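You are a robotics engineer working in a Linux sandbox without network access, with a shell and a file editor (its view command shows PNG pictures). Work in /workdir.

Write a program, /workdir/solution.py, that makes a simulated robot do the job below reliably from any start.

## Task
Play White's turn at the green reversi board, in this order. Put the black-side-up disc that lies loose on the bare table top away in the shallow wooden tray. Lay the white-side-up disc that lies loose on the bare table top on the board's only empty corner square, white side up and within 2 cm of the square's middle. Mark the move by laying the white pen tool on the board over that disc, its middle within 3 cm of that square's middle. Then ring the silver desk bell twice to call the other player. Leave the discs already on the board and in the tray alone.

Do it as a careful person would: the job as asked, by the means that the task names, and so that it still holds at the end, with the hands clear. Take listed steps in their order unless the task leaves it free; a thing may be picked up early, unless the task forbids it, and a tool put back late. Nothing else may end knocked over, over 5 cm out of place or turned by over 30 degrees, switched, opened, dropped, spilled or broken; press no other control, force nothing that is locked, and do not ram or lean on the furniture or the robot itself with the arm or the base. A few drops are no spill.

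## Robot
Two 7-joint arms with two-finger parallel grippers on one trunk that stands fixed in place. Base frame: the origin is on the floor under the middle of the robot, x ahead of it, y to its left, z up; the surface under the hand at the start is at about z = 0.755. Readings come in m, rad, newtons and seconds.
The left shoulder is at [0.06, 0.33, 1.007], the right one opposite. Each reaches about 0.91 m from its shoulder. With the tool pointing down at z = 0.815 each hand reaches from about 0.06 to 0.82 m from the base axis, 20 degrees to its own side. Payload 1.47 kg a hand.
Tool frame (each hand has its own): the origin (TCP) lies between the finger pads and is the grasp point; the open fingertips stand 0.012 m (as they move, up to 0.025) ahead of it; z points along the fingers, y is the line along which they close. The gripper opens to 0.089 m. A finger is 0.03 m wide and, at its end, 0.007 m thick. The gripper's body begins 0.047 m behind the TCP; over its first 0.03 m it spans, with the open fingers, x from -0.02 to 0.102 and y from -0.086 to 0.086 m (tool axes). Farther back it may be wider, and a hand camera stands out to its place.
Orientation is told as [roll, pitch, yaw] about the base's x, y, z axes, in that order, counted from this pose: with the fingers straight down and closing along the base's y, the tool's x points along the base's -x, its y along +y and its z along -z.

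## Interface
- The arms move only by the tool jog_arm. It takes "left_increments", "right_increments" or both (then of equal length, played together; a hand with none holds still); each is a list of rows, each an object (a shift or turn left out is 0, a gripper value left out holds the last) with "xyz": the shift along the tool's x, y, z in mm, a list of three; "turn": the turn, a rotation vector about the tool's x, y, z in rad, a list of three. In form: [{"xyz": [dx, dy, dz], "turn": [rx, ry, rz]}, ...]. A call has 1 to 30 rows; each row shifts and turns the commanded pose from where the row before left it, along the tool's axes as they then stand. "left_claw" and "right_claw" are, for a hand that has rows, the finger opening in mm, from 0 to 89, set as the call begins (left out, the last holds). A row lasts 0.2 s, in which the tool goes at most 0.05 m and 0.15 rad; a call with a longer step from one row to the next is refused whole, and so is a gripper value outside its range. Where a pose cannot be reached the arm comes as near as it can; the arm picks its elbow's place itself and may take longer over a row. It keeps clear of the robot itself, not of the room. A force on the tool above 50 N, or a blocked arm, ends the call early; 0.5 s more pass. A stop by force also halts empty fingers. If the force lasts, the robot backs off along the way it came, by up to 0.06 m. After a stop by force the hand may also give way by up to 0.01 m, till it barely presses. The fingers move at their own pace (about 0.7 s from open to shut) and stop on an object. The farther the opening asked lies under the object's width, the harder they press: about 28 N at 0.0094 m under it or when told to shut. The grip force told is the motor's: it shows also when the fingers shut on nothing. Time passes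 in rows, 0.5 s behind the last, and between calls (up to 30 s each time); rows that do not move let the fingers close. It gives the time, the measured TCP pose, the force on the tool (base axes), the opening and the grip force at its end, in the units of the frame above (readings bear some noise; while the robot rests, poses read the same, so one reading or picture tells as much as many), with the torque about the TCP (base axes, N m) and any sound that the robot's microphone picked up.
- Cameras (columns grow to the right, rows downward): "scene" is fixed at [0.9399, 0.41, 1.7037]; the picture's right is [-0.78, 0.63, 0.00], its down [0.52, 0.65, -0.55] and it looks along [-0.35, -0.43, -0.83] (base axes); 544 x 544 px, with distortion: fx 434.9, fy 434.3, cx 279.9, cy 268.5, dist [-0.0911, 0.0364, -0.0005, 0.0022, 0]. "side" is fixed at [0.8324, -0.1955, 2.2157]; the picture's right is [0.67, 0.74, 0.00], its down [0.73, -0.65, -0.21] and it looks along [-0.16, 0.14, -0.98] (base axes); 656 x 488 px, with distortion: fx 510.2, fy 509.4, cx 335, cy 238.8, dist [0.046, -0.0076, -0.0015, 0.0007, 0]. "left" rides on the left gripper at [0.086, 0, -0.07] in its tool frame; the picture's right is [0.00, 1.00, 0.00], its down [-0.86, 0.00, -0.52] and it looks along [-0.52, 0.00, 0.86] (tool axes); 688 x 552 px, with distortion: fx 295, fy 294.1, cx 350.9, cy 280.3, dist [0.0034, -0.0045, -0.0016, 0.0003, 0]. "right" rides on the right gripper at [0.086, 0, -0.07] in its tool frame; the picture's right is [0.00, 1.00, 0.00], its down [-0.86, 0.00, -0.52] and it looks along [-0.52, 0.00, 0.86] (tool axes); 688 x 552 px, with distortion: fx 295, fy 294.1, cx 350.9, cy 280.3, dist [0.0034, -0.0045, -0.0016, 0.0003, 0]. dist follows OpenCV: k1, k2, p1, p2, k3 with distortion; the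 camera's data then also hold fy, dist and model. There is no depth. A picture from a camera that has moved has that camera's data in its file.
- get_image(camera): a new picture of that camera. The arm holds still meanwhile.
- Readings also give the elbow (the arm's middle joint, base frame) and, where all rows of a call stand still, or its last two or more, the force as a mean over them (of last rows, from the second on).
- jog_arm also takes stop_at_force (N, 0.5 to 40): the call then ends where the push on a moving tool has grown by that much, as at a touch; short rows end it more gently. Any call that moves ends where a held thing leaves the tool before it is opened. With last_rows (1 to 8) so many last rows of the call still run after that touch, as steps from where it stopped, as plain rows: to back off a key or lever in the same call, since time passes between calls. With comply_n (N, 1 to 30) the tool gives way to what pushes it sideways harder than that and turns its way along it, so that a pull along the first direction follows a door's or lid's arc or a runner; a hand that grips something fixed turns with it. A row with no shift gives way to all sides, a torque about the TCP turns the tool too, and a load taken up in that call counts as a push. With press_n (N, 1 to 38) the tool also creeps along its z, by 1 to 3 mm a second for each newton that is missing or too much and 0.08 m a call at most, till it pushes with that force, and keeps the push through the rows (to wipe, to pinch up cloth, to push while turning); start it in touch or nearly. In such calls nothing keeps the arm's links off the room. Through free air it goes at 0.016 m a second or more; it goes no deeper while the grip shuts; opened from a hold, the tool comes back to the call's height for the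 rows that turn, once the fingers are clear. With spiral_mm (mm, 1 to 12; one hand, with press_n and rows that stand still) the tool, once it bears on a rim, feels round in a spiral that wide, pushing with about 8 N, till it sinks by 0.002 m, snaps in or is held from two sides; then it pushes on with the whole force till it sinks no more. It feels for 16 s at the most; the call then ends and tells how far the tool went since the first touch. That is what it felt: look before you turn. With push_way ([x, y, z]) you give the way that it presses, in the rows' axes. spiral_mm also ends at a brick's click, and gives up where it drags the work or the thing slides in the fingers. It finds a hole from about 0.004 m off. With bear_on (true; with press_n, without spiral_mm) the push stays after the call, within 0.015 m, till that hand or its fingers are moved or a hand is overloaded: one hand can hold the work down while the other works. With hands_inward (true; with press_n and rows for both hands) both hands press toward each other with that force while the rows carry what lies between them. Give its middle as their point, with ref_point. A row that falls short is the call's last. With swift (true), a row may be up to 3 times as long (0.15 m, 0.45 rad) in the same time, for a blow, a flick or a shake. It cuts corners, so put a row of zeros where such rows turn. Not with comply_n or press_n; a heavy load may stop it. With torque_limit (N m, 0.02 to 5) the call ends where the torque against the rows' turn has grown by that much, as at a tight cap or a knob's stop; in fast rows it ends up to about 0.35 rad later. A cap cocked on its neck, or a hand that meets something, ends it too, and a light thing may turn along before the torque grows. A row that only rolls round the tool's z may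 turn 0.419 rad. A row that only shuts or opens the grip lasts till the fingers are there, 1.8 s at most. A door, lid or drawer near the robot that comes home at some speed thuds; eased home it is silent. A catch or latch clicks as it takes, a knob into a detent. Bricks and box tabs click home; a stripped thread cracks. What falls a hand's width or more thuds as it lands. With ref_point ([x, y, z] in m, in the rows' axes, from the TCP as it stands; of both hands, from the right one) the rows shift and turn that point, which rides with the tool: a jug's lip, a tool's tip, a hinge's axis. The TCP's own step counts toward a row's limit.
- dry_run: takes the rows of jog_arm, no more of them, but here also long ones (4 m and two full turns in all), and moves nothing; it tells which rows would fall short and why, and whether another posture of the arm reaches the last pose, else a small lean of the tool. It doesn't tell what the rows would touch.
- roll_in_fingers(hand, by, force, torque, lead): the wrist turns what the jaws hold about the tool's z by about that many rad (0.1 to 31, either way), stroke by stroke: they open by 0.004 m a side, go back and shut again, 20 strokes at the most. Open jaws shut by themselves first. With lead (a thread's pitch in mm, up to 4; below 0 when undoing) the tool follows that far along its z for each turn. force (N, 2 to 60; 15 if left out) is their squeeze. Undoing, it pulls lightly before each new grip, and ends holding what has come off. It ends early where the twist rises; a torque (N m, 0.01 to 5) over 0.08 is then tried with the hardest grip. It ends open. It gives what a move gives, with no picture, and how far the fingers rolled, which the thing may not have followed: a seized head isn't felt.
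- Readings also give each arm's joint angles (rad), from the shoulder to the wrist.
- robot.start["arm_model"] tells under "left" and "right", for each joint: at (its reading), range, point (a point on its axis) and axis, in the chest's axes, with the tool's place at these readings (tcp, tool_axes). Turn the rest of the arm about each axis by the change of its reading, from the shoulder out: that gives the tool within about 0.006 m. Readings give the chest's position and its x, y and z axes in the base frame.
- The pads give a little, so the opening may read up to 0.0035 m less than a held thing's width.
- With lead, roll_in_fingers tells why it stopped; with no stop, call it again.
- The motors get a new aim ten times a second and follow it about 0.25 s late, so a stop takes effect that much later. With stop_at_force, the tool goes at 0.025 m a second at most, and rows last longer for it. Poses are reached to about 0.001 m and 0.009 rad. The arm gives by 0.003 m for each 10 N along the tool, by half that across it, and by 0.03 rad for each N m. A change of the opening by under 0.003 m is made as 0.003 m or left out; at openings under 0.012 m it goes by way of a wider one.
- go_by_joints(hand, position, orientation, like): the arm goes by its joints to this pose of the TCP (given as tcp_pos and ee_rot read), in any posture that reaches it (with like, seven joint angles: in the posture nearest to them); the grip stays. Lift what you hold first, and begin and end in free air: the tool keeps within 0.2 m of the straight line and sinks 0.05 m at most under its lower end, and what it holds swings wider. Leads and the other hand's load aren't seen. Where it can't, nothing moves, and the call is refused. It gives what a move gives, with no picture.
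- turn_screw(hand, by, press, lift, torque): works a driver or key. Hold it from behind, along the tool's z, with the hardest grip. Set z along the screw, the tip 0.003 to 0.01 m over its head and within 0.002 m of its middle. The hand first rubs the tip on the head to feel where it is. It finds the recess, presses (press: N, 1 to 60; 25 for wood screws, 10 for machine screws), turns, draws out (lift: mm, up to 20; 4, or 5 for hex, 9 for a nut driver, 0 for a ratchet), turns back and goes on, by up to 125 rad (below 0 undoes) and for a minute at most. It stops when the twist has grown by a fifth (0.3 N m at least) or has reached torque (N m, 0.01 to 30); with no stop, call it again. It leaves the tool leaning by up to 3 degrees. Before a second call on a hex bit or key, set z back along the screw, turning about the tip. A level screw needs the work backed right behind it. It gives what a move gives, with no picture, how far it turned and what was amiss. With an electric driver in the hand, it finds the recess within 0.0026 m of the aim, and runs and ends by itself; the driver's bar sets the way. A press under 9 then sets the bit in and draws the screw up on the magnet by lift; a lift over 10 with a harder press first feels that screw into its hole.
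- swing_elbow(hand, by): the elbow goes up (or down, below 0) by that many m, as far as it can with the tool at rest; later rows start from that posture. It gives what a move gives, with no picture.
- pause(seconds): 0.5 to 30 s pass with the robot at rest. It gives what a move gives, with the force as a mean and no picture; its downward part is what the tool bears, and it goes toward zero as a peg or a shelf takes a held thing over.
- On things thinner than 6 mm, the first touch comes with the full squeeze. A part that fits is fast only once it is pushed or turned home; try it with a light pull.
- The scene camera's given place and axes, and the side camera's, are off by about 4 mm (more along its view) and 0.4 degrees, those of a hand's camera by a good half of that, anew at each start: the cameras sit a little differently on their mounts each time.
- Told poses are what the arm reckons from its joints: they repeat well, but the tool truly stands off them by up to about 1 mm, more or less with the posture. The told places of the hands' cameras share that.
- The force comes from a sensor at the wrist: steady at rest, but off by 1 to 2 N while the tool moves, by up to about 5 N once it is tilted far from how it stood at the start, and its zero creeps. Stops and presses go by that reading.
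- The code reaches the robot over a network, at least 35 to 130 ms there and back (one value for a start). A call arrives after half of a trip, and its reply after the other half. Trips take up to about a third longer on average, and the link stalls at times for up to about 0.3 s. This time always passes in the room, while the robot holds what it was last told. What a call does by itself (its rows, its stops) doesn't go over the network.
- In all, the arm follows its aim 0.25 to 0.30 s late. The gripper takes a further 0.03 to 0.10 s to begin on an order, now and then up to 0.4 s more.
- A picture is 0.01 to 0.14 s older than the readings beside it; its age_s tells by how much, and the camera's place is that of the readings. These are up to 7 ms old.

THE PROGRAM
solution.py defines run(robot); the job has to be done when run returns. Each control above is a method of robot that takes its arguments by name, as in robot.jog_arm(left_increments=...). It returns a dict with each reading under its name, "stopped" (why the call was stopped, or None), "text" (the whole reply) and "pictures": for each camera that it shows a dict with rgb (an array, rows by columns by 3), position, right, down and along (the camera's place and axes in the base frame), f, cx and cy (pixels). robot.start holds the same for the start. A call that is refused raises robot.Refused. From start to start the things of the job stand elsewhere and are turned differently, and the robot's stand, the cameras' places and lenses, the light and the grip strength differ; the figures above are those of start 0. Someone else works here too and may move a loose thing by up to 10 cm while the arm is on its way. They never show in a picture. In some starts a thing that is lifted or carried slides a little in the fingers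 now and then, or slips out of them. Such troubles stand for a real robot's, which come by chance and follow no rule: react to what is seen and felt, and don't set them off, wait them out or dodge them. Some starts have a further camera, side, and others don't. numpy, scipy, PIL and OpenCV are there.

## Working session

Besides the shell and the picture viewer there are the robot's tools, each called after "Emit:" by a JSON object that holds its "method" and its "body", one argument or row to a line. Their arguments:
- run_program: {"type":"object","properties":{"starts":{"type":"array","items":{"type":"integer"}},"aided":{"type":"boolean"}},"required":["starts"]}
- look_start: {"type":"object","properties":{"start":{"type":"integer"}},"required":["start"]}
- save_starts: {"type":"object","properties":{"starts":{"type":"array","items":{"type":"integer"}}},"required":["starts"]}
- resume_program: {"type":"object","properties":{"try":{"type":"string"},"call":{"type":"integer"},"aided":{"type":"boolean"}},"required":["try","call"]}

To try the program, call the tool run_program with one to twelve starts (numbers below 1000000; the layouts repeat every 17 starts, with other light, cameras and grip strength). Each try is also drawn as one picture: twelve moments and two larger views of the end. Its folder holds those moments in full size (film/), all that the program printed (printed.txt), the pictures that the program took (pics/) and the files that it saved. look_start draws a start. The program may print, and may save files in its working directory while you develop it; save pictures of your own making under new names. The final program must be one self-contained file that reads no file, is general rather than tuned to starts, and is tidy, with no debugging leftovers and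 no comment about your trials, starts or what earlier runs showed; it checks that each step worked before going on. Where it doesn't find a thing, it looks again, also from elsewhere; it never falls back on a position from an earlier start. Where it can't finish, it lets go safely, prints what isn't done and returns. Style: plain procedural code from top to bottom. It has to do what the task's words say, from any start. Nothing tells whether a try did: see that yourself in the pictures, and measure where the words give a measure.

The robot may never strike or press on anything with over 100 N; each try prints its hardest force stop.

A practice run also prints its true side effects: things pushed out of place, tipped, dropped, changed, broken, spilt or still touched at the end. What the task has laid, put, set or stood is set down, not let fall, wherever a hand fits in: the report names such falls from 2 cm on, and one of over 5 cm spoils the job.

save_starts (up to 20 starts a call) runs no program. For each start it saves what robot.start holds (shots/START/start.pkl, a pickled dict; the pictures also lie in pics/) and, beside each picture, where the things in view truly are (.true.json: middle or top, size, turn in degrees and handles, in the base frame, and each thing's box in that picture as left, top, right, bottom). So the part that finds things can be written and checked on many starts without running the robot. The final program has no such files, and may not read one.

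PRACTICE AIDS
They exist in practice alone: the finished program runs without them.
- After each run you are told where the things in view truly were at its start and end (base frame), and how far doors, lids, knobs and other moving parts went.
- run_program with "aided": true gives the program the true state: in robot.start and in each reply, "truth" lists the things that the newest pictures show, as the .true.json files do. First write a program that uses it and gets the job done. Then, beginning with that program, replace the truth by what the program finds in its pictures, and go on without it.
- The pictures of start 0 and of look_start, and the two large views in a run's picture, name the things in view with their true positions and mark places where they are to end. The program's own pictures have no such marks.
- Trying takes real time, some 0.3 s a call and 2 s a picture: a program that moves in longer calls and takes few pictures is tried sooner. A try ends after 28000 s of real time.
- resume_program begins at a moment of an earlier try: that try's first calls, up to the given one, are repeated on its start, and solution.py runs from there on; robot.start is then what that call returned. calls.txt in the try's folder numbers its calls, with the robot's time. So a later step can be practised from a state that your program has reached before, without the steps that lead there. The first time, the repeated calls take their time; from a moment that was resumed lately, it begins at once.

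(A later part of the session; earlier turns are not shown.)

Emit:
{"method": "run_program", "body": {
  "starts": [1,2,3,4,5,6,7,8,9,10,11,13],
  "aided": true
}}

```text
start 1: the program ran to its end; ended at 96 s after 74 calls; force stops 0; side effects: none; picture: runs/007_start1/film.png
truly, at the start (base frame, m): reversi disc middle [0.371, 0.164, 0.728], turned 162.0 degrees; disc tray top [0.545, 0.2, 0.729], turned -90.0 degrees; reversi disc middle [0.395, 0.056, 0.728], turned 80.0 degrees; board square a eight top [0.603, -0.053, 0.778], turned -90.0 degrees; pen tool middle [0.333, -0.013, 0.73], turned -90.0 degrees; reversi board middle [0.75, -0.2, 0.769], turned -90.0 degrees; bell plunger middle [0.74, 0.17, 0.783], slid to -0.0 (shut 0.0, open 0.005); reversi disc middle [0.563, 0.25, 0.733], turned -90.0 degrees; reversi disc middle [0.529, 0.2, 0.733], turned -40.0 degrees; disc tray middle [0.545, 0.2, 0.733], turned -90.0 degrees; reversi disc middle [0.562, 0.15, 0.733], turned 10.0 degrees; reversi disc middle [0.602, -0.139, 0.781], turned 78.0 degrees; reversi disc middle [0.601, -0.178, 0.781], turned -171.0 degrees; reversi disc middle [0.604, -0.221, 0.781], turned -60.0 degrees; reversi disc middle [0.643, -0.137, 0.781], turned -70.0 degrees; reversi disc middle [0.645, -0.093, 0.781], turned 179.0 degrees
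truly, at the end (base frame, m): reversi disc middle [0.565, 0.199, 0.733], turned 162.0 degrees; disc tray top [0.545, 0.2, 0.729], turned -90.0 degrees; reversi disc middle [0.604, -0.056, 0.781], turned -100.0 degrees; board square a eight top [0.603, -0.053, 0.778], turned -90.0 degrees; pen tool middle [0.603, -0.054, 0.79], turned 0.0 degrees; reversi board middle [0.75, -0.2, 0.769], turned -90.0 degrees; bell plunger middle [0.74, 0.17, 0.783], slid to -0.0 (shut 0.0, open 0.005); reversi disc middle [0.603, -0.304, 0.781], turned 51.0 degrees; reversi disc middle [0.605, -0.349, 0.781], turned 88.0 degrees; reversi disc middle [0.601, -0.263, 0.781], turned -23.0 degrees; reversi disc middle [0.604, -0.22, 0.781], turned -60.0 degrees; reversi disc middle [0.563, 0.25, 0.733], turned -90.0 degrees; reversi disc middle [0.529, 0.2, 0.733], turned -40.0 degrees; hand gel cap middle [0.508, -0.58, 0.805], turned -70.0 degrees; reversi disc middle [0.645, -0.307, 0.781], turned 14.0 degrees; reversi disc middle [0.646, -0.35, 0.781], turned -77.0 degrees
truly, parts that move: bell plunger slides from 0 (shut) to 5 (open) mm: -0 at the start, -0 to 4.8 on the way, -0 at the end; zero key slides from 0 (shut) to 2 (open) mm: -0 at the start, -0 to -0 on the way, -0 at the end; count key slides from 0 (shut) to 3 (open) mm: -0 at the start, -0 to -0 on the way, -0 at the end

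start 2: the program ran to its end; ended at 103 s after 79 calls; force stops 0; side effects: none; picture: runs/007_start2/film.png
truly, at the start (base frame, m): reversi disc middle [0.349, 0.104, 0.728], turned -145.0 degrees; disc tray top [0.545, 0.2, 0.729], turned -90.0 degrees; reversi disc middle [0.39, 0.05, 0.728], turned -90.0 degrees; board square a eight top [0.603, -0.053, 0.778], turned -90.0 degrees; pen tool middle [0.315, -0.026, 0.73], turned -90.0 degrees; reversi board middle [0.75, -0.2, 0.769], turned -90.0 degrees; bell plunger middle [0.74, 0.17, 0.783], slid to -0.0 (shut 0.0, open 0.005); reversi disc middle [0.529, 0.2, 0.733], turned -40.0 degrees; reversi disc middle [0.563, 0.25, 0.733], turned -90.0 degrees; disc tray middle [0.545, 0.2, 0.733], turned -90.0 degrees; reversi disc middle [0.602, -0.139, 0.781], turned 78.0 degrees; reversi disc middle [0.601, -0.178, 0.781], turned -171.0 degrees; reversi disc middle [0.562, 0.15, 0.733], turned 10.0 degrees; reversi disc middle [0.604, -0.22, 0.781], turned -60.0 degrees; reversi disc middle [0.643, -0.136, 0.781], turned -70.0 degrees; reversi disc middle [0.645, -0.093, 0.781], turned 179.0 degrees
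truly, at the end (base frame, m): reversi disc middle [0.567, 0.2, 0.733], turned -144.0 degrees; disc tray top [0.545, 0.2, 0.729], turned -90.0 degrees; reversi disc middle [0.604, -0.054, 0.781], turned 97.0 degrees; board square a eight top [0.603, -0.052, 0.778], turned -90.0 degrees; pen tool middle [0.602, -0.052, 0.79], turned 0.0 degrees; reversi board middle [0.75, -0.199, 0.769], turned -90.0 degrees; bell plunger middle [0.74, 0.17, 0.783], slid to -0.0 (shut 0.0, open 0.005); reversi disc middle [0.603, -0.303, 0.781], turned 51.0 degrees; reversi disc middle [0.605, -0.348, 0.781], turned 88.0 degrees; reversi disc middle [0.601, -0.262, 0.781], turned -23.0 degrees; reversi disc middle [0.604, -0.22, 0.781], turned -60.0 degrees; reversi disc middle [0.563, 0.25, 0.733], turned -90.0 degrees; reversi disc middle [0.529, 0.2, 0.733], turned -40.0 degrees; hand gel cap middle [0.508, -0.58, 0.805], turned -70.0 degrees; reversi disc middle [0.645, -0.306, 0.781], turned 14.0 degrees; reversi disc middle [0.646, -0.349, 0.781], turned -77.0 degrees
truly, parts that move: bell plunger slides from 0 (shut) to 5 (open) mm: -0 at the start, -0 to 4.8 on the way, -0 at the end; zero key slides from 0 (shut) to 2 (open) mm: -0 at the start, -0 to -0 on the way, -0 at the end; count key slides from 0 (shut) to 3 (open) mm: -0 at the start, -0 to -0 on the way, -0 at the end

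start 3: the program ran to its end; ended at 95 s after 74 calls; force stops 0; side effects: none; picture: runs/007_start3/film.png
truly, at the start (base frame, m): reversi disc middle [0.312, 0.094, 0.728], turned 158.0 degrees; disc tray top [0.545, 0.15, 0.729], turned -90.0 degrees; reversi disc middle [0.39, 0.0, 0.728], turned -90.0 degrees; board square a eight top [0.603, -0.103, 0.778], turned -90.0 degrees; pen tool middle [0.294, -0.071, 0.73], turned -90.0 degrees; reversi board middle [0.75, -0.25, 0.769], turned -90.0 degrees; bell plunger middle [0.74, 0.12, 0.783], slid to -0.0 (shut 0.0, open 0.005); reversi disc middle [0.602, -0.189, 0.781], turned 78.0 degrees; reversi disc middle [0.601, -0.228, 0.781], turned -171.0 degrees; reversi disc middle [0.645, -0.143, 0.781], turned 179.0 degrees; reversi disc middle [0.643, -0.187, 0.781], turned -70.0 degrees; reversi disc middle [0.604, -0.271, 0.781], turned -60.0 degrees; reversi disc middle [0.644, -0.23, 0.781], turned 41.0 degrees; reversi disc middle [0.601, -0.313, 0.781], turned -23.0 degrees; reversi disc middle [0.645, -0.269, 0.781], turned 115.0 degrees; reversi disc middle [0.687, -0.186, 0.781], turned 142.0 degrees
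truly, at the end (base frame, m): reversi disc middle [0.567, 0.149, 0.733], turned -22.0 degrees; disc tray top [0.545, 0.15, 0.729], turned -90.0 degrees; reversi disc middle [0.602, -0.105, 0.781], turned 90.0 degrees; board square a eight top [0.603, -0.103, 0.778], turned -90.0 degrees; pen tool middle [0.604, -0.104, 0.79], turned 0.0 degrees; reversi board middle [0.75, -0.25, 0.769], turned -90.0 degrees; bell plunger middle [0.74, 0.12, 0.783], slid to -0.0 (shut 0.0, open 0.005); reversi disc middle [0.601, -0.313, 0.781], turned -23.0 degrees; reversi disc middle [0.603, -0.353, 0.781], turned 51.0 degrees; reversi disc middle [0.604, -0.27, 0.781], turned -60.0 degrees; reversi disc middle [0.605, -0.398, 0.781], turned 88.0 degrees; reversi disc middle [0.601, -0.228, 0.781], turned -171.0 degrees; reversi disc middle [0.602, -0.188, 0.781], turned 78.0 degrees; reversi disc middle [0.645, -0.356, 0.781], turned 14.0 degrees; reversi disc middle [0.647, -0.311, 0.781], turned -134.0 degrees; reversi disc middle [0.645, -0.269, 0.781], turned 115.0 degrees
truly, parts that move: bell plunger slides from 0 (shut) to 5 (open) mm: -0 at the start, -0 to 4.9 on the way, -0 at the end; zero key slides from 0 (shut) to 2 (open) mm: -0 at the start, -0 to -0 on the way, -0 at the end; count key slides from 0 (shut) to 3 (open) mm: -0 at the start, -0 to -0 on the way, -0 at the end

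start 4: the program ran to its end; ended at 94 s after 74 calls; force stops 0; side effects: none; picture: runs/007_start4/film.png
truly, at the start (base frame, m): reversi disc middle [0.371, 0.109, 0.728], turned -50.0 degrees; disc tray top [0.595, 0.15, 0.729], turned -90.0 degrees; reversi disc middle [0.464, 0.026, 0.728], turned 43.0 degrees; board square a eight top [0.653, -0.103, 0.778], turned -90.0 degrees; pen tool middle [0.344, -0.071, 0.73], turned -90.0 degrees; reversi board middle [0.8, -0.25, 0.769], turned -90.0 degrees; bell plunger middle [0.79, 0.12, 0.783], slid to -0.0 (shut 0.0, open 0.005); reversi disc middle [0.579, 0.15, 0.733], turned -40.0 degrees; reversi disc middle [0.613, 0.2, 0.733], turned -90.0 degrees; disc tray middle [0.595, 0.15, 0.733], turned -90.0 degrees; reversi disc middle [0.652, -0.189, 0.781], turned 78.0 degrees; reversi disc middle [0.651, -0.228, 0.781], turned -171.0 degrees; reversi disc middle [0.654, -0.271, 0.781], turned -60.0 degrees; reversi disc middle [0.612, 0.1, 0.733], turned 10.0 degrees; reversi disc middle [0.693, -0.187, 0.781], turned -70.0 degrees; reversi disc middle [0.695, -0.143, 0.781], turned 179.0 degrees
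truly, at the end (base frame, m): reversi disc middle [0.617, 0.15, 0.733], turned -51.0 degrees; disc tray top [0.595, 0.15, 0.729], turned -90.0 degrees; reversi disc middle [0.653, -0.106, 0.781], turned 43.0 degrees; board square a eight top [0.653, -0.103, 0.778], turned -90.0 degrees; pen tool middle [0.654, -0.102, 0.79], turned 0.0 degrees; reversi board middle [0.8, -0.25, 0.769], turned -90.0 degrees; bell plunger middle [0.791, 0.12, 0.783], slid to -0.0 (shut 0.0, open 0.005); reversi disc middle [0.651, -0.313, 0.781], turned -23.0 degrees; reversi disc middle [0.653, -0.354, 0.781], turned 51.0 degrees; reversi disc middle [0.654, -0.271, 0.781], turned -60.0 degrees; reversi disc middle [0.655, -0.399, 0.781], turned 88.0 degrees; reversi disc middle [0.651, -0.228, 0.781], turned -171.0 degrees; reversi disc middle [0.652, -0.189, 0.781], turned 78.0 degrees; reversi disc middle [0.613, 0.2, 0.733], turned -90.0 degrees; reversi disc middle [0.695, -0.357, 0.781], turned 14.0 degrees; reversi disc middle [0.697, -0.311, 0.781], turned -134.0 degrees
truly, parts that move: bell plunger slides from 0 (shut) to 5 (open) mm: -0 at the start, -0 to 4.9 on the way, -0 at the end; zero key slides from 0 (shut) to 2 (open) mm: -0 at the start, -0 to -0 on the way, -0 at the end; count key slides from 0 (shut) to 3 (open) mm: -0 at the start, -0 to -0 on the way, -0 at the end

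start 5: the program ran to its end; ended at 104 s after 81 calls; force stops 0; side effects: none; picture: runs/007_start5/film.png
truly, at the start (base frame, m): reversi disc middle [0.448, 0.172, 0.728], turned -108.0 degrees; disc tray top [0.595, 0.2, 0.729], turned -90.0 degrees; reversi disc middle [0.443, 0.027, 0.728], turned -19.0 degrees; board square a eight top [0.653, -0.053, 0.778], turned -90.0 degrees; pen tool middle [0.372, -0.011, 0.73], turned -90.0 degrees; reversi board middle [0.8, -0.2, 0.769], turned -90.0 degrees; bell plunger middle [0.79, 0.17, 0.783], slid to -0.0 (shut 0.0, open 0.005); reversi disc middle [0.652, -0.139, 0.781], turned 78.0 degrees; reversi disc middle [0.651, -0.178, 0.781], turned -171.0 degrees; reversi disc middle [0.654, -0.221, 0.781], turned -60.0 degrees; reversi disc middle [0.693, -0.137, 0.781], turned -70.0 degrees; reversi disc middle [0.695, -0.093, 0.781], turned 179.0 degrees; reversi disc middle [0.651, -0.263, 0.781], turned -23.0 degrees; reversi disc middle [0.694, -0.18, 0.781], turned 41.0 degrees; reversi disc middle [0.695, -0.219, 0.781], turned 115.0 degrees; reversi disc middle [0.653, -0.304, 0.781], turned 51.0 degrees
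truly, at the end (base frame, m): reversi disc middle [0.618, 0.201, 0.733], turned -106.0 degrees; disc tray top [0.595, 0.2, 0.729], turned -90.0 degrees; reversi disc middle [0.654, -0.056, 0.781], turned 160.0 degrees; board square a eight top [0.653, -0.053, 0.778], turned -90.0 degrees; pen tool middle [0.651, -0.053, 0.79], turned 0.0 degrees; reversi board middle [0.8, -0.2, 0.769], turned -90.0 degrees; bell plunger middle [0.791, 0.17, 0.783], slid to -0.0 (shut 0.0, open 0.005); reversi disc middle [0.653, -0.304, 0.781], turned 51.0 degrees; reversi disc middle [0.655, -0.349, 0.781], turned 88.0 degrees; reversi disc middle [0.651, -0.263, 0.781], turned -23.0 degrees; reversi disc middle [0.579, 0.2, 0.733], turned -40.0 degrees; hand gel cap middle [0.558, -0.58, 0.805], turned -70.0 degrees; reversi disc middle [0.613, 0.25, 0.733], turned -90.0 degrees; reversi disc middle [0.654, -0.22, 0.781], turned -60.0 degrees; disc tray middle [0.595, 0.2, 0.733], turned -90.0 degrees; reversi disc middle [0.651, -0.178, 0.781], turned -171.0 degrees
truly, parts that move: bell plunger slides from 0 (shut) to 5 (open) mm: -0 at the start, -0 to 4.9 on the way, -0 at the end; zero key slides from 0 (shut) to 2 (open) mm: -0 at the start, -0 to -0 on the way, -0 at the end; count key slides from 0 (shut) to 3 (open) mm: -0 at the start, -0 to -0 on the way, -0 at the end

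start 6: the program ran to its end; ended at 100 s after 74 calls; force stops 0; side effects: none; picture: runs/007_start6/film.png
truly, at the start (base frame, m): reversi disc middle [0.377, 0.124, 0.728], turned 132.0 degrees; disc tray top [0.595, 0.15, 0.729], turned -90.0 degrees; reversi disc middle [0.44, 0.0, 0.728], turned -90.0 degrees; board square a eight top [0.653, -0.103, 0.778], turned -90.0 degrees; pen tool middle [0.323, -0.063, 0.73], turned -90.0 degrees; reversi board middle [0.8, -0.25, 0.769], turned -90.0 degrees; bell plunger middle [0.79, 0.12, 0.783], slid to -0.0 (shut 0.0, open 0.005); reversi disc middle [0.579, 0.15, 0.733], turned -40.0 degrees; reversi disc middle [0.613, 0.2, 0.733], turned -90.0 degrees; disc tray middle [0.595, 0.15, 0.733], turned -90.0 degrees; reversi disc middle [0.652, -0.189, 0.781], turned 78.0 degrees; reversi disc middle [0.651, -0.228, 0.781], turned -171.0 degrees; reversi disc middle [0.612, 0.1, 0.733], turned 10.0 degrees; reversi disc middle [0.695, -0.143, 0.781], turned 179.0 degrees; reversi disc middle [0.693, -0.187, 0.781], turned -70.0 degrees; reversi disc middle [0.654, -0.271, 0.781], turned -60.0 degrees
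truly, at the end (base frame, m): reversi disc middle [0.617, 0.149, 0.733], turned 132.0 degrees; disc tray top [0.595, 0.15, 0.729], turned -90.0 degrees; reversi disc middle [0.654, -0.105, 0.781], turned 86.0 degrees; board square a eight top [0.653, -0.103, 0.778], turned -90.0 degrees; pen tool middle [0.654, -0.103, 0.79], turned 0.0 degrees; reversi board middle [0.8, -0.25, 0.769], turned -90.0 degrees; bell plunger middle [0.791, 0.12, 0.783], slid to -0.0 (shut 0.0, open 0.005); reversi disc middle [0.651, -0.313, 0.781], turned -23.0 degrees; reversi disc middle [0.653, -0.354, 0.781], turned 51.0 degrees; reversi disc middle [0.654, -0.271, 0.781], turned -60.0 degrees; reversi disc middle [0.655, -0.399, 0.781], turned 88.0 degrees; reversi disc middle [0.651, -0.228, 0.781], turned -171.0 degrees; reversi disc middle [0.652, -0.189, 0.781], turned 78.0 degrees; reversi disc middle [0.613, 0.2, 0.733], turned -90.0 degrees; reversi disc middle [0.695, -0.357, 0.781], turned 14.0 degrees; reversi disc middle [0.579, 0.15, 0.733], turned -40.0 degrees
truly, parts that move: bell plunger slides from 0 (shut) to 5 (open) mm: -0 at the start, -0 to 5 on the way, -0 at the end; zero key slides from 0 (shut) to 2 (open) mm: -0 at the start, -0 to -0 on the way, -0 at the end; count key slides from 0 (shut) to 3 (open) mm: -0 at the start, -0 to -0 on the way, -0 at the end

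start 7: the program ran to its end; ended at 114 s after 104 calls; force stops 0; side effects: none; picture: runs/007_start7/film.png
truly, at the start (base frame, m): reversi disc middle [0.39, 0.11, 0.728], turned -90.0 degrees; disc tray top [0.545, 0.15, 0.729], turned -90.0 degrees; reversi disc middle [0.425, 0.032, 0.728], turned -82.0 degrees; board square a eight top [0.603, -0.103, 0.778], turned -90.0 degrees; pen tool middle [0.353, -0.051, 0.73], turned -90.0 degrees; reversi board middle [0.75, -0.25, 0.769], turned -90.0 degrees; bell plunger middle [0.74, 0.12, 0.783], slid to -0.0 (shut 0.0, open 0.005); reversi disc middle [0.602, -0.189, 0.781], turned 78.0 degrees; reversi disc middle [0.563, 0.2, 0.733], turned -90.0 degrees; reversi disc middle [0.601, -0.228, 0.781], turned -171.0 degrees; reversi disc middle [0.529, 0.15, 0.733], turned -40.0 degrees; reversi disc middle [0.645, -0.143, 0.781], turned 179.0 degrees; reversi disc middle [0.604, -0.271, 0.781], turned -60.0 degrees; reversi disc middle [0.643, -0.187, 0.781], turned -70.0 degrees; disc tray middle [0.545, 0.15, 0.733], turned -90.0 degrees; reversi disc middle [0.644, -0.23, 0.781], turned 41.0 degrees
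truly, at the end (base frame, m): reversi disc middle [0.566, 0.15, 0.733], turned -90.0 degrees; disc tray top [0.545, 0.15, 0.729], turned -90.0 degrees; reversi disc middle [0.604, -0.106, 0.781], turned -81.0 degrees; board square a eight top [0.603, -0.103, 0.778], turned -90.0 degrees; pen tool middle [0.603, -0.103, 0.79], turned -180.0 degrees; reversi board middle [0.75, -0.25, 0.769], turned -90.0 degrees; bell plunger middle [0.74, 0.12, 0.783], slid to -0.0 (shut 0.0, open 0.005); reversi disc middle [0.601, -0.313, 0.781], turned -23.0 degrees; reversi disc middle [0.603, -0.354, 0.781], turned 51.0 degrees; reversi disc middle [0.604, -0.271, 0.781], turned -60.0 degrees; reversi disc middle [0.605, -0.399, 0.781], turned 88.0 degrees; reversi disc middle [0.601, -0.228, 0.781], turned -171.0 degrees; reversi disc middle [0.602, -0.189, 0.781], turned 78.0 degrees; reversi disc middle [0.645, -0.357, 0.781], turned 14.0 degrees; reversi disc middle [0.647, -0.311, 0.781], turned -134.0 degrees; reversi disc middle [0.645, -0.269, 0.781], turned 115.0 degrees
truly, parts that move: bell plunger slides from 0 (shut) to 5 (open) mm: -0 at the start, -0 to 4.8 on the way, -0 at the end; zero key slides from 0 (shut) to 2 (open) mm: -0 at the start, -0 to -0 on the way, -0 at the end; count key slides from 0 (shut) to 3 (open) mm: -0 at the start, -0 to -0 on the way, -0 at the end

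start 8: the program ran to its end; ended at 116 s after 90 calls; force stops 0; side effects: none; picture: runs/007_start8/film.png
truly, at the start (base frame, m): reversi disc middle [0.353, 0.021, 0.728], turned -146.0 degrees; disc tray top [0.545, 0.1, 0.729], turned -90.0 degrees; reversi disc middle [0.415, -0.051, 0.728], turned -136.0 degrees; board square a eight top [0.603, -0.153, 0.778], turned -90.0 degrees; pen tool middle [0.338, -0.113, 0.73], turned -90.0 degrees; reversi board middle [0.75, -0.3, 0.769], turned -90.0 degrees; bell plunger middle [0.74, 0.07, 0.783], slid to -0.0 (shut 0.0, open 0.005); reversi disc middle [0.602, -0.239, 0.781], turned 78.0 degrees; reversi disc middle [0.601, -0.278, 0.781], turned -171.0 degrees; reversi disc middle [0.604, -0.32, 0.781], turned -60.0 degrees; reversi disc middle [0.643, -0.236, 0.781], turned -70.0 degrees; reversi disc middle [0.645, -0.193, 0.781], turned 179.0 degrees; reversi disc middle [0.644, -0.28, 0.781], turned 41.0 degrees; reversi disc middle [0.601, -0.363, 0.781], turned -23.0 degrees; reversi disc middle [0.645, -0.319, 0.781], turned 115.0 degrees; reversi disc middle [0.687, -0.236, 0.781], turned 142.0 degrees
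truly, at the end (base frame, m): reversi disc middle [0.566, 0.099, 0.733], turned -60.0 degrees; disc tray top [0.545, 0.1, 0.729], turned -90.0 degrees; reversi disc middle [0.603, -0.156, 0.781], turned -141.0 degrees; board square a eight top [0.603, -0.153, 0.778], turned -90.0 degrees; pen tool middle [0.604, -0.154, 0.79], turned 0.0 degrees; reversi board middle [0.75, -0.3, 0.769], turned -90.0 degrees; bell plunger middle [0.741, 0.07, 0.783], slid to -0.0 (shut 0.0, open 0.005); reversi disc middle [0.601, -0.363, 0.781], turned -23.0 degrees; reversi disc middle [0.604, -0.32, 0.781], turned -60.0 degrees; reversi disc middle [0.601, -0.278, 0.781], turned -171.0 degrees; reversi disc middle [0.604, -0.404, 0.781], turned 51.0 degrees; reversi disc middle [0.602, -0.239, 0.781], turned 78.0 degrees; reversi disc middle [0.605, -0.449, 0.781], turned 88.0 degrees; reversi disc middle [0.645, -0.319, 0.781], turned 115.0 degrees; reversi disc middle [0.644, -0.28, 0.781], turned 41.0 degrees; reversi disc middle [0.647, -0.361, 0.781], turned -134.0 degrees
truly, parts that move: bell plunger slides from 0 (shut) to 5 (open) mm: -0 at the start, -0 to 4.9 on the way, -0 at the end; zero key slides from 0 (shut) to 2 (open) mm: -0 at the start, -0 to -0 on the way, -0 at the end; count key slides from 0 (shut) to 3 (open) mm: -0 at the start, -0 to -0 on the way, -0 at the end

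start 9: the program ran to its end; ended at 95 s after 74 calls; force stops 0; side effects: none; picture: runs/007_start9/film.png
truly, at the start (base frame, m): reversi disc middle [0.328, 0.127, 0.728], turned 163.0 degrees; disc tray top [0.545, 0.15, 0.729], turned -90.0 degrees; reversi disc middle [0.406, 0.021, 0.728], turned 176.0 degrees; board square a eight top [0.603, -0.103, 0.778], turned -90.0 degrees; pen tool middle [0.257, -0.073, 0.73], turned -90.0 degrees; reversi board middle [0.75, -0.25, 0.769], turned -90.0 degrees; bell plunger middle [0.74, 0.12, 0.783], slid to -0.0 (shut 0.0, open 0.005); reversi disc middle [0.602, -0.189, 0.781], turned 78.0 degrees; reversi disc middle [0.601, -0.228, 0.781], turned -171.0 degrees; reversi disc middle [0.645, -0.143, 0.781], turned 179.0 degrees; reversi disc middle [0.643, -0.186, 0.781], turned -70.0 degrees; reversi disc middle [0.604, -0.27, 0.781], turned -60.0 degrees; reversi disc middle [0.529, 0.15, 0.733], turned -40.0 degrees; reversi disc middle [0.644, -0.23, 0.781], turned 41.0 degrees; reversi disc middle [0.563, 0.2, 0.733], turned -90.0 degrees; disc tray middle [0.545, 0.15, 0.733], turned -90.0 degrees
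truly, at the end (base frame, m): reversi disc middle [0.567, 0.15, 0.733], turned -17.0 degrees; disc tray top [0.545, 0.15, 0.729], turned -90.0 degrees; reversi disc middle [0.603, -0.106, 0.781], turned -4.0 degrees; board square a eight top [0.603, -0.103, 0.778], turned -90.0 degrees; pen tool middle [0.603, -0.104, 0.79], turned 0.0 degrees; reversi board middle [0.75, -0.25, 0.769], turned -90.0 degrees; bell plunger middle [0.74, 0.12, 0.783], slid to -0.0 (shut 0.0, open 0.005); reversi disc middle [0.601, -0.313, 0.781], turned -23.0 degrees; reversi disc middle [0.604, -0.354, 0.781], turned 51.0 degrees; reversi disc middle [0.604, -0.27, 0.781], turned -60.0 degrees; reversi disc middle [0.605, -0.399, 0.781], turned 88.0 degrees; reversi disc middle [0.601, -0.228, 0.781], turned -171.0 degrees; reversi disc middle [0.602, -0.189, 0.781], turned 78.0 degrees; reversi disc middle [0.645, -0.357, 0.781], turned 14.0 degrees; reversi disc middle [0.647, -0.311, 0.781], turned -134.0 degrees; reversi disc middle [0.645, -0.269, 0.781], turned 115.0 degrees
truly, parts that move: bell plunger slides from 0 (shut) to 5 (open) mm: -0 at the start, -0 to 4.7 on the way, -0 at the end; zero key slides from 0 (shut) to 2 (open) mm: -0 at the start, -0 to -0 on the way, -0 at the end; count key slides from 0 (shut) to 3 (open) mm: -0 at the start, -0 to -0 on the way, -0 at the end

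start 10: the program ran to its end; ended at 98 s after 74 calls; force stops 0; side effects: none; picture: runs/007_start10/film.png
truly, at the start (base frame, m): reversi disc middle [0.381, 0.132, 0.728], turned 2.0 degrees; disc tray top [0.545, 0.15, 0.729], turned -90.0 degrees; reversi disc middle [0.448, 0.031, 0.728], turned 123.0 degrees; board square a eight top [0.603, -0.103, 0.778], turned -90.0 degrees; pen tool middle [0.276, -0.07, 0.73], turned -90.0 degrees; reversi board middle [0.75, -0.25, 0.769], turned -90.0 degrees; bell plunger middle [0.74, 0.12, 0.783], slid to -0.0 (shut 0.0, open 0.005); reversi disc middle [0.602, -0.189, 0.781], turned 78.0 degrees; reversi disc middle [0.529, 0.15, 0.733], turned -40.0 degrees; reversi disc middle [0.563, 0.2, 0.733], turned -90.0 degrees; disc tray middle [0.545, 0.15, 0.733], turned -90.0 degrees; reversi disc middle [0.601, -0.228, 0.781], turned -171.0 degrees; reversi disc middle [0.645, -0.143, 0.781], turned 179.0 degrees; reversi disc middle [0.562, 0.1, 0.733], turned 10.0 degrees; reversi disc middle [0.643, -0.187, 0.781], turned -70.0 degrees; reversi disc middle [0.604, -0.271, 0.781], turned -60.0 degrees
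truly, at the end (base frame, m): reversi disc middle [0.566, 0.15, 0.733], turned 2.0 degrees; disc tray top [0.545, 0.15, 0.729], turned -90.0 degrees; reversi disc middle [0.604, -0.106, 0.781], turned -57.0 degrees; board square a eight top [0.603, -0.103, 0.778], turned -90.0 degrees; pen tool middle [0.603, -0.102, 0.79], turned 0.0 degrees; reversi board middle [0.75, -0.25, 0.769], turned -90.0 degrees; bell plunger middle [0.74, 0.12, 0.783], slid to -0.0 (shut 0.0, open 0.005); reversi disc middle [0.601, -0.313, 0.781], turned -23.0 degrees; reversi disc middle [0.603, -0.354, 0.781], turned 51.0 degrees; reversi disc middle [0.604, -0.271, 0.781], turned -60.0 degrees; reversi disc middle [0.605, -0.399, 0.781], turned 88.0 degrees; reversi disc middle [0.601, -0.228, 0.781], turned -171.0 degrees; reversi disc middle [0.602, -0.189, 0.781], turned 78.0 degrees; reversi disc middle [0.645, -0.357, 0.781], turned 14.0 degrees; reversi disc middle [0.647, -0.311, 0.781], turned -134.0 degrees; reversi disc middle [0.645, -0.269, 0.781], turned 115.0 degrees
truly, parts that move: bell plunger slides from 0 (shut) to 5 (open) mm: -0 at the start, -0 to 4.8 on the way, -0 at the end; zero key slides from 0 (shut) to 2 (open) mm: -0 at the start, -0 to -0 on the way, -0 at the end; count key slides from 0 (shut) to 3 (open) mm: -0 at the start, -0 to -0 on the way, -0 at the end

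start 11: the program ran to its end; ended at 103 s after 79 calls; force stops 0; side effects: none; picture: runs/007_start11/film.png
truly, at the start (base frame, m): reversi disc middle [0.416, 0.129, 0.728], turned -177.0 degrees; disc tray top [0.545, 0.15, 0.729], turned -90.0 degrees; reversi disc middle [0.394, -0.019, 0.728], turned 109.0 degrees; board square a eight top [0.603, -0.103, 0.778], turned -90.0 degrees; pen tool middle [0.277, -0.058, 0.73], turned -90.0 degrees; reversi board middle [0.75, -0.25, 0.769], turned -90.0 degrees; bell plunger middle [0.74, 0.12, 0.783], slid to -0.0 (shut 0.0, open 0.005); reversi disc middle [0.602, -0.189, 0.781], turned 78.0 degrees; reversi disc middle [0.601, -0.228, 0.781], turned -171.0 degrees; reversi disc middle [0.645, -0.143, 0.781], turned 179.0 degrees; reversi disc middle [0.529, 0.15, 0.733], turned -40.0 degrees; reversi disc middle [0.643, -0.186, 0.781], turned -70.0 degrees; disc tray middle [0.545, 0.15, 0.733], turned -90.0 degrees; reversi disc middle [0.563, 0.2, 0.733], turned -90.0 degrees; reversi disc middle [0.604, -0.27, 0.781], turned -60.0 degrees; reversi disc middle [0.644, -0.23, 0.781], turned 41.0 degrees
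truly, at the end (base frame, m): reversi disc middle [0.567, 0.149, 0.733], turned -177.0 degrees; disc tray top [0.545, 0.15, 0.729], turned -90.0 degrees; reversi disc middle [0.602, -0.107, 0.781], turned -74.0 degrees; board square a eight top [0.603, -0.103, 0.778], turned -90.0 degrees; pen tool middle [0.602, -0.103, 0.79], turned 0.0 degrees; reversi board middle [0.75, -0.25, 0.769], turned -90.0 degrees; bell plunger middle [0.741, 0.12, 0.783], slid to -0.0 (shut 0.0, open 0.005); reversi disc middle [0.601, -0.313, 0.781], turned -23.0 degrees; reversi disc middle [0.604, -0.354, 0.781], turned 51.0 degrees; reversi disc middle [0.604, -0.27, 0.781], turned -60.0 degrees; reversi disc middle [0.605, -0.399, 0.781], turned 88.0 degrees; reversi disc middle [0.601, -0.228, 0.781], turned -171.0 degrees; reversi disc middle [0.602, -0.189, 0.781], turned 78.0 degrees; reversi disc middle [0.645, -0.357, 0.781], turned 14.0 degrees; reversi disc middle [0.647, -0.311, 0.781], turned -134.0 degrees; reversi disc middle [0.645, -0.269, 0.781], turned 115.0 degrees
truly, parts that move: bell plunger slides from 0 (shut) to 5 (open) mm: -0 at the start, -0 to 4.8 on the way, -0 at the end; zero key slides from 0 (shut) to 2 (open) mm: -0 at the start, -0 to -0 on the way, -0 at the end; count key slides from 0 (shut) to 3 (open) mm: -0 at the start, -0 to -0 on the way, -0 at the end

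start 13: the program ran to its end; ended at 99 s after 74 calls; force stops 0; side effects: none; picture: runs/007_start13/film.png
truly, at the start (base frame, m): reversi disc middle [0.412, 0.117, 0.728], turned 152.0 degrees; disc tray top [0.595, 0.15, 0.729], turned -90.0 degrees; reversi disc middle [0.496, 0.047, 0.728], turned 53.0 degrees; board square a eight top [0.653, -0.103, 0.778], turned -90.0 degrees; pen tool middle [0.384, -0.057, 0.73], turned -90.0 degrees; reversi board middle [0.8, -0.25, 0.769], turned -90.0 degrees; bell plunger middle [0.79, 0.12, 0.783], slid to -0.0 (shut 0.0, open 0.005); reversi disc middle [0.652, -0.189, 0.781], turned 78.0 degrees; reversi disc middle [0.651, -0.228, 0.781], turned -171.0 degrees; reversi disc middle [0.695, -0.143, 0.781], turned 179.0 degrees; reversi disc middle [0.693, -0.186, 0.781], turned -70.0 degrees; reversi disc middle [0.654, -0.27, 0.781], turned -60.0 degrees; reversi disc middle [0.694, -0.23, 0.781], turned 41.0 degrees; reversi disc middle [0.651, -0.313, 0.781], turned -23.0 degrees; reversi disc middle [0.695, -0.269, 0.781], turned 115.0 degrees; reversi disc middle [0.737, -0.186, 0.781], turned 142.0 degrees
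truly, at the end (base frame, m): reversi disc middle [0.617, 0.151, 0.733], turned 152.0 degrees; disc tray top [0.595, 0.15, 0.729], turned -90.0 degrees; reversi disc middle [0.654, -0.106, 0.781], turned -127.0 degrees; board square a eight top [0.653, -0.103, 0.778], turned -90.0 degrees; pen tool middle [0.654, -0.103, 0.79], turned 0.0 degrees; reversi board middle [0.8, -0.25, 0.769], turned -90.0 degrees; bell plunger middle [0.791, 0.12, 0.783], slid to -0.0 (shut 0.0, open 0.005); reversi disc middle [0.651, -0.313, 0.781], turned -23.0 degrees; reversi disc middle [0.654, -0.354, 0.781], turned 51.0 degrees; reversi disc middle [0.654, -0.27, 0.781], turned -60.0 degrees; reversi disc middle [0.655, -0.399, 0.781], turned 88.0 degrees; reversi disc middle [0.651, -0.228, 0.781], turned -171.0 degrees; reversi disc middle [0.652, -0.189, 0.781], turned 78.0 degrees; reversi disc middle [0.613, 0.2, 0.733], turned -90.0 degrees; reversi disc middle [0.695, -0.357, 0.781], turned 14.0 degrees; reversi disc middle [0.697, -0.311, 0.781], turned -134.0 degrees
truly, parts that move: bell plunger slides from 0 (shut) to 5 (open) mm: -0 at the start, -0 to 4.9 on the way, -0 at the end; zero key slides from 0 (shut) to 2 (open) mm: -0 at the start, -0 to -0 on the way, -0 at the end; count key slides from 0 (shut) to 3 (open) mm: -0 at the start, -0 to -0 on the way, -0 at the end
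```

```bash
cd /workdir; grep -E "MOVED|LOST|NOT HELD|SHORT" runs/007_*/log.txt | cut -c1-120; echo; grep -B4 -A7 -E "LOST|NOT HELD" runs/007_start7/log.txt runs/007_start8/log.txt -h| cut -c1-210 | head -60; for s in 2 5 11; do echo == $s; grep -B3 -A0 -E "MOVED" runs/007_start$s/log.txt | cut -c1-150; done
```

```text
runs/007_start10/log.txt:   SHORT [-0.0007 -0.0015  0.0027]
runs/007_start11/log.txt:   MOVED before low look
runs/007_start13/log.txt:   SHORT [-0.0158 -0.0071  0.0008]
runs/007_start2/log.txt:   MOVED before low look
runs/007_start4/log.txt:   SHORT [-0.0227 -0.0116  0.0021]
runs/007_start5/log.txt:   MOVED before low look
runs/007_start5/log.txt:   MOVED before high look
runs/007_start5/log.txt:   SHORT [-0.0281 -0.018   0.0026]
runs/007_start6/log.txt:   SHORT [-0.0158 -0.0084  0.0001]
runs/007_start7/log.txt:   LOST
runs/007_start7/log.txt:   LOST
runs/007_start7/log.txt:   SHORT [-0.0014 -0.0037  0.0001]
runs/007_start8/log.txt:   LOST

  38.9 lift right [0.4252, 0.032, 0.7648] w=0.034 g=24.6 F=[-0.2, 0.0, -0.3] q7=-1.721 []
      truth white [0.425, 0.032, 0.743] yaw -82.0 tilt 0 rel L [ 0.044 -0.318 -0.237] rel R [-0.     0.    -0.022]
  39.9 rise right [0.4257, 0.0324, 0.8208] w=0.034 g=24.3 F=[0.1, 0.2, 0.0] q7=-1.772 []
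  41.8 carry right [0.6029, -0.1064, 0.8205] w=0.0 g=19.8 F=[-0.4, -0.4, -0.4] q7=-2.227 ['stopped in row 6 (right hand): the held thing left the tool; the commanded pose is now the measured one']
   LOST
      truth white [0.591, -0.099, 0.784] yaw -80.0 tilt 9 rel L [ 0.21  -0.449 -0.196] rel R [-0.012  0.007 -0.036]
  43.4 pause right [0.6031, -0.1058, 0.8209] w=0.0 g=19.9 F=[-0.4, 0.1, -0.2] q7=-2.227 []
  44.5 move right [0.6035, -0.1061, 0.8609] w=0.0605 g=0.0 F=[0.1, 0.3, -0.4] q7=-2.248 []
  45.4 look right [0.6464, -0.099, 0.9137] w=0.0887 g=0.1 F=[0.0, -0.1, -0.3] q7=-2.344 []
  46.7 move right [0.5909, -0.0988, 0.8287] w=0.052 g=0.1 F=[-0.2, -0.1, 0.2] q7=-2.199 []
  49.3 touch right [0.5914, -0.0986, 0.8059] w=0.052 g=0.0 F=[-0.1, -0.1, 0.0] q7=-2.185 ["stopped in row 10 (right hand): the force on the tool changed by as much as was asked; the commanded pose now lies on t
  50.1 move right [0.5903, -0.0993, 0.8091] w=0.052 g=0.0 F=[-0.2, -0.1, -0.3] q7=-2.183 []
--
  68.4 move right [0.348, -0.0435, 0.7506] w=0.0286 g=0.1 F=[-0.1, -0.3, -0.3] q7=-0.187 []
  69.4 grip right [0.3482, -0.0435, 0.7505] w=0.0122 g=24.7 F=[-0.1, 0.2, -0.1] q7=-0.195 []
  70.2 lift right [0.3479, -0.044, 0.7653] w=0.0116 g=1.7 F=[-0.3, -0.3, -0.4] q7=-0.234 []
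  70.8 rise right [0.348, -0.0437, 0.7727] w=0.0 g=20.2 F=[-0.2, 0.0, -0.2] q7=-0.251 ['stopped in row 1 (right hand): the held thing left the tool; the commanded pose is now the measured one']
   LOST
  72.4 pause right [0.348, -0.0438, 0.7726] w=0.0 g=20.3 F=[-0.2, 0.0, -0.3] q7=-0.251 []
  73.8 move right [0.3476, -0.0436, 0.8122] w=0.0595 g=0.2 F=[0.0, -0.4, -0.3] q7=-0.344 []
  74.6 move right [0.3478, -0.0443, 0.84] w=0.0595 g=0.1 F=[0.0, 0.0, -0.4] q7=-0.386 []
  75.6 look right [0.3511, -0.1055, 0.8606] w=0.0884 g=0.1 F=[-0.1, -0.1, 0.1] q7=-0.419 []
  77.0 move right [0.3474, -0.0418, 0.7742] w=0.0292 g=0.0 F=[-0.3, 0.0, -0.3] q7=-0.264 []
  79.6 touch right [0.3475, -0.0417, 0.7495] w=0.0292 g=0.0 F=[0.0, -0.1, 0.1] q7=-0.159 ["stopped in row 10 (right hand): the force on the tool changed by as much as was asked; the commanded pose now lies on t
  80.4 move right [0.3473, -0.0417, 0.7502] w=0.0292 g=0.1 F=[-0.3, 0.0, -0.3] q7=-0.161 []
--
  15.0 lift left [0.352, 0.0217, 0.7652] w=0.0345 g=27.9 F=[0.0, -0.1, 0.0] q7=-2.388 []
      truth black [0.353, 0.021, 0.743] yaw -145.0 tilt 0 rel L [ 0.001 -0.001 -0.022] rel R [-0.027  0.351 -0.237]
  16.0 rise left [0.3519, 0.0215, 0.7789] w=0.0345 g=27.9 F=[-0.1, 0.1, 0.0] q7=-2.375 []
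  19.2 carry left [0.4663, 0.063, 0.7789] w=0.0 g=22.2 F=[-0.1, 0.0, 0.0] q7=-1.094 ['stopped in row 13 (left hand): the held thing left the tool; the commanded pose is now the measured one']
   LOST
      truth black [0.461, 0.057, 0.728] yaw -60.0 tilt 0 rel L [-0.005 -0.006 -0.051] rel R [ 0.081  0.387 -0.252]
  21.0 pause left [0.4663, 0.0631, 0.7788] w=0.0 g=22.6 F=[-0.1, 0.0, 0.1] q7=-1.094 []
  22.6 move left [0.4664, 0.0628, 0.8185] w=0.06 g=0.0 F=[-0.2, 0.0, 0.0] q7=-1.038 []
  23.5 move left [0.4658, 0.0628, 0.8399] w=0.06 g=0.1 F=[-0.1, -0.1, 0.6] q7=-1.014 []
  26.5 look left [0.4049, 0.0574, 0.8575] w=0.0887 g=0.1 F=[-0.3, 0.0, 0.1] q7=0.63 []
  28.7 move left [0.4613, 0.0567, 0.7737] w=0.0519 g=0.1 F=[-0.2, -0.1, 0.0] q7=0.33 []
  31.9 touch left [0.461, 0.0574, 0.7468] w=0.0519 g=0.3 F=[-0.5, 0.1, 1.1] q7=0.295 ["stopped in row 11 (left hand): the force on the tool changed by as much as was asked; the commanded pose now lies on the ro
== 2
  36.8 look right [0.4462, 0.0498, 0.8574] w=0.0887 g=0.1 F=[-0.2, -0.2, -0.3] q7=-2.463 []
  38.2 move right [0.3903, 0.0494, 0.7731] w=0.052 g=0.1 F=[-0.2, -0.2, -0.3] q7=-2.421 []
      truth white [0.419, -0.009, 0.728] yaw -83.0 tilt 0 rel L [ 0.038 -0.36  -0.253] rel R [ 0.029 -0.058 -0.045]
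   MOVED before low look
== 5
   6.0 look left [0.5041, 0.1725, 0.8579] w=0.0887 g=0.1 F=[0.3, 0.4, -0.2] q7=-2.388 []
   7.3 move left [0.4481, 0.1715, 0.7739] w=0.052 g=0.1 F=[0.4, 0.1, -0.2] q7=-2.218 []
      truth black [0.408, 0.146, 0.728] yaw -107.0 tilt 0 rel L [-0.04  -0.026 -0.046] rel R [ 0.028  0.475 -0.252]
   MOVED before low look
   8.4 move left [0.4475, 0.1715, 0.8401] w=0.052 g=0.1 F=[0.2, 0.2, 0.0] q7=-2.367 []
   9.8 look left [0.4637, 0.1461, 0.8582] w=0.0887 g=0.0 F=[0.2, -0.3, -0.2] q7=-2.337 []
      truth black [0.382, 0.13, 0.728] yaw -106.0 tilt 0 rel L [-0.082 -0.016 -0.13 ] rel R [ 0.002  0.459 -0.252]
   MOVED before high look
== 11
  34.8 look right [0.4502, -0.019, 0.8585] w=0.0887 g=0.1 F=[-0.3, 0.1, 0.0] q7=-2.48 []
  36.2 move right [0.3947, -0.019, 0.7741] w=0.052 g=0.0 F=[0.1, 0.2, -0.3] q7=-2.424 []
      truth white [0.432, 0.029, 0.728] yaw 106.0 tilt 0 rel L [ 0.052 -0.322 -0.251] rel R [ 0.037  0.048 -0.046]
   MOVED before low look
```

Emit:
{"method": "save_starts", "body": {
  "starts": [17,18,19,20,21,22,23,24,25,26,27,28,29,30,31,32,33,34,35,36]
}}

```text
shots/17: start.pkl, pics/000_scene.true.json, pics/000_right.true.json, pics/000_left.true.json, pics/000_side.true.json
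shots/18: start.pkl, pics/000_scene.true.json, pics/000_right.true.json, pics/000_left.true.json, pics/000_side.true.json
shots/19: start.pkl, pics/000_scene.true.json, pics/000_right.true.json, pics/000_left.true.json, pics/000_side.true.json
shots/20: start.pkl, pics/000_scene.true.json, pics/000_right.true.json, pics/000_left.true.json, pics/000_side.true.json
shots/21: start.pkl, pics/000_scene.true.json, pics/000_right.true.json, pics/000_left.true.json, pics/000_side.true.json
shots/22: start.pkl, pics/000_scene.true.json, pics/000_right.true.json, pics/000_left.true.json, pics/000_side.true.json
shots/23: start.pkl, pics/000_scene.true.json, pics/000_right.true.json, pics/000_left.true.json, pics/000_side.true.json
shots/24: start.pkl, pics/000_scene.true.json, pics/000_right.true.json, pics/000_left.true.json, pics/000_side.true.json
shots/25: start.pkl, pics/000_scene.true.json, pics/000_right.true.json, pics/000_left.true.json, pics/000_side.true.json
shots/26: start.pkl, pics/000_scene.true.json, pics/000_right.true.json, pics/000_left.true.json, pics/000_side.true.json
shots/27: start.pkl, pics/000_scene.true.json, pics/000_right.true.json, pics/000_left.true.json, pics/000_side.true.json
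shots/28: start.pkl, pics/000_scene.true.json, pics/000_right.true.json, pics/000_left.true.json, pics/000_side.true.json
shots/29: start.pkl, pics/000_scene.true.json, pics/000_right.true.json, pics/000_left.true.json, pics/000_side.true.json
shots/30: start.pkl, pics/000_scene.true.json, pics/000_right.true.json, pics/000_left.true.json, pics/000_side.true.json
shots/31: start.pkl, pics/000_scene.true.json, pics/000_right.true.json, pics/000_left.true.json, pics/000_side.true.json
shots/32: start.pkl, pics/000_scene.true.json, pics/000_right.true.json, pics/000_left.true.json, pics/000_side.true.json
shots/33: start.pkl, pics/000_scene.true.json, pics/000_right.true.json, pics/000_left.true.json, pics/000_side.true.json
shots/34: start.pkl, pics/000_scene.true.json, pics/000_right.true.json, pics/000_left.true.json, pics/000_side.true.json
shots/35: start.pkl, pics/000_scene.true.json, pics/000_right.true.json, pics/000_left.true.json, pics/000_side.true.json
shots/36: start.pkl, pics/000_scene.true.json, pics/000_right.true.json, pics/000_left.true.json, pics/000_side.true.json
```

Emit:
{"method": "save_starts", "body": {
  "starts": [37,38,39,40,41,42,43,44,45,46,47,48,49,50,51,52,53,54,55,56]
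}}

```text
shots/37: start.pkl, pics/000_scene.true.json, pics/000_right.true.json, pics/000_left.true.json, pics/000_side.true.json
shots/38: start.pkl, pics/000_scene.true.json, pics/000_right.true.json, pics/000_left.true.json, pics/000_side.true.json
shots/39: start.pkl, pics/000_scene.true.json, pics/000_right.true.json, pics/000_left.true.json, pics/000_side.true.json
shots/40: start.pkl, pics/000_scene.true.json, pics/000_right.true.json, pics/000_left.true.json, pics/000_side.true.json
shots/41: start.pkl, pics/000_scene.true.json, pics/000_right.true.json, pics/000_left.true.json, pics/000_side.true.json
shots/42: start.pkl, pics/000_scene.true.json, pics/000_right.true.json, pics/000_left.true.json, pics/000_side.true.json
shots/43: start.pkl, pics/000_scene.true.json, pics/000_right.true.json, pics/000_left.true.json, pics/000_side.true.json
shots/44: start.pkl, pics/000_scene.true.json, pics/000_right.true.json, pics/000_left.true.json, pics/000_side.true.json
shots/45: start.pkl, pics/000_scene.true.json, pics/000_right.true.json, pics/000_left.true.json, pics/000_side.true.json
shots/46: start.pkl, pics/000_scene.true.json, pics/000_right.true.json, pics/000_left.true.json, pics/000_side.true.json
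shots/47: start.pkl, pics/000_scene.true.json, pics/000_right.true.json, pics/000_left.true.json, pics/000_side.true.json
shots/48: start.pkl, pics/000_scene.true.json, pics/000_right.true.json, pics/000_left.true.json, pics/000_side.true.json
shots/49: start.pkl, pics/000_scene.true.json, pics/000_right.true.json, pics/000_left.true.json, pics/000_side.true.json
shots/50: start.pkl, pics/000_scene.true.json, pics/000_right.true.json, pics/000_left.true.json, pics/000_side.true.json
shots/51: start.pkl, pics/000_scene.true.json, pics/000_right.true.json, pics/000_left.true.json, pics/000_side.true.json
shots/52: start.pkl, pics/000_scene.true.json, pics/000_right.true.json, pics/000_left.true.json, pics/000_side.true.json
shots/53: start.pkl, pics/000_scene.true.json, pics/000_right.true.json, pics/000_left.true.json, pics/000_side.true.json
shots/54: start.pkl, pics/000_scene.true.json, pics/000_right.true.json, pics/000_left.true.json, pics/000_side.true.json
shots/55: start.pkl, pics/000_scene.true.json, pics/000_right.true.json, pics/000_left.true.json, pics/000_side.true.json
shots/56: start.pkl, pics/000_scene.true.json, pics/000_right.true.json, pics/000_left.true.json, pics/000_side.true.json
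```

Emit:
{"method": "save_starts", "body": {
  "starts": [57,58,59,60,61,62,63,64,65,66,67,68,69,70,71,72,73,74,75,76]
}}

```text
shots/57: start.pkl, pics/000_scene.true.json, pics/000_right.true.json, pics/000_left.true.json, pics/000_side.true.json
shots/58: start.pkl, pics/000_scene.true.json, pics/000_right.true.json, pics/000_left.true.json, pics/000_side.true.json
shots/59: start.pkl, pics/000_scene.true.json, pics/000_right.true.json, pics/000_left.true.json, pics/000_side.true.json
shots/60: start.pkl, pics/000_scene.true.json, pics/000_right.true.json, pics/000_left.true.json, pics/000_side.true.json
shots/61: start.pkl, pics/000_scene.true.json, pics/000_right.true.json, pics/000_left.true.json, pics/000_side.true.json
shots/62: start.pkl, pics/000_scene.true.json, pics/000_right.true.json, pics/000_left.true.json, pics/000_side.true.json
shots/63: start.pkl, pics/000_scene.true.json, pics/000_right.true.json, pics/000_left.true.json, pics/000_side.true.json
shots/64: start.pkl, pics/000_scene.true.json, pics/000_right.true.json, pics/000_left.true.json, pics/000_side.true.json
shots/65: start.pkl, pics/000_scene.true.json, pics/000_right.true.json, pics/000_left.true.json, pics/000_side.true.json
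shots/66: start.pkl, pics/000_scene.true.json, pics/000_right.true.json, pics/000_left.true.json, pics/000_side.true.json
shots/67: start.pkl, pics/000_scene.true.json, pics/000_right.true.json, pics/000_left.true.json, pics/000_side.true.json
shots/68: start.pkl, pics/000_scene.true.json, pics/000_right.true.json, pics/000_left.true.json, pics/000_side.true.json
shots/69: start.pkl, pics/000_scene.true.json, pics/000_right.true.json, pics/000_left.true.json, pics/000_side.true.json
shots/70: start.pkl, pics/000_scene.true.json, pics/000_right.true.json, pics/000_left.true.json, pics/000_side.true.json
shots/71: start.pkl, pics/000_scene.true.json, pics/000_right.true.json, pics/000_left.true.json, pics/000_side.true.json
shots/72: start.pkl, pics/000_scene.true.json, pics/000_right.true.json, pics/000_left.true.json, pics/000_side.true.json
shots/73: start.pkl, pics/000_scene.true.json, pics/000_right.true.json, pics/000_left.true.json, pics/000_side.true.json
shots/74: start.pkl, pics/000_scene.true.json, pics/000_right.true.json, pics/000_left.true.json, pics/000_side.true.json
shots/75: start.pkl, pics/000_scene.true.json, pics/000_right.true.json, pics/000_left.true.json, pics/000_side.true.json
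shots/76: start.pkl, pics/000_scene.true.json, pics/000_right.true.json, pics/000_left.true.json, pics/000_side.true.json
```

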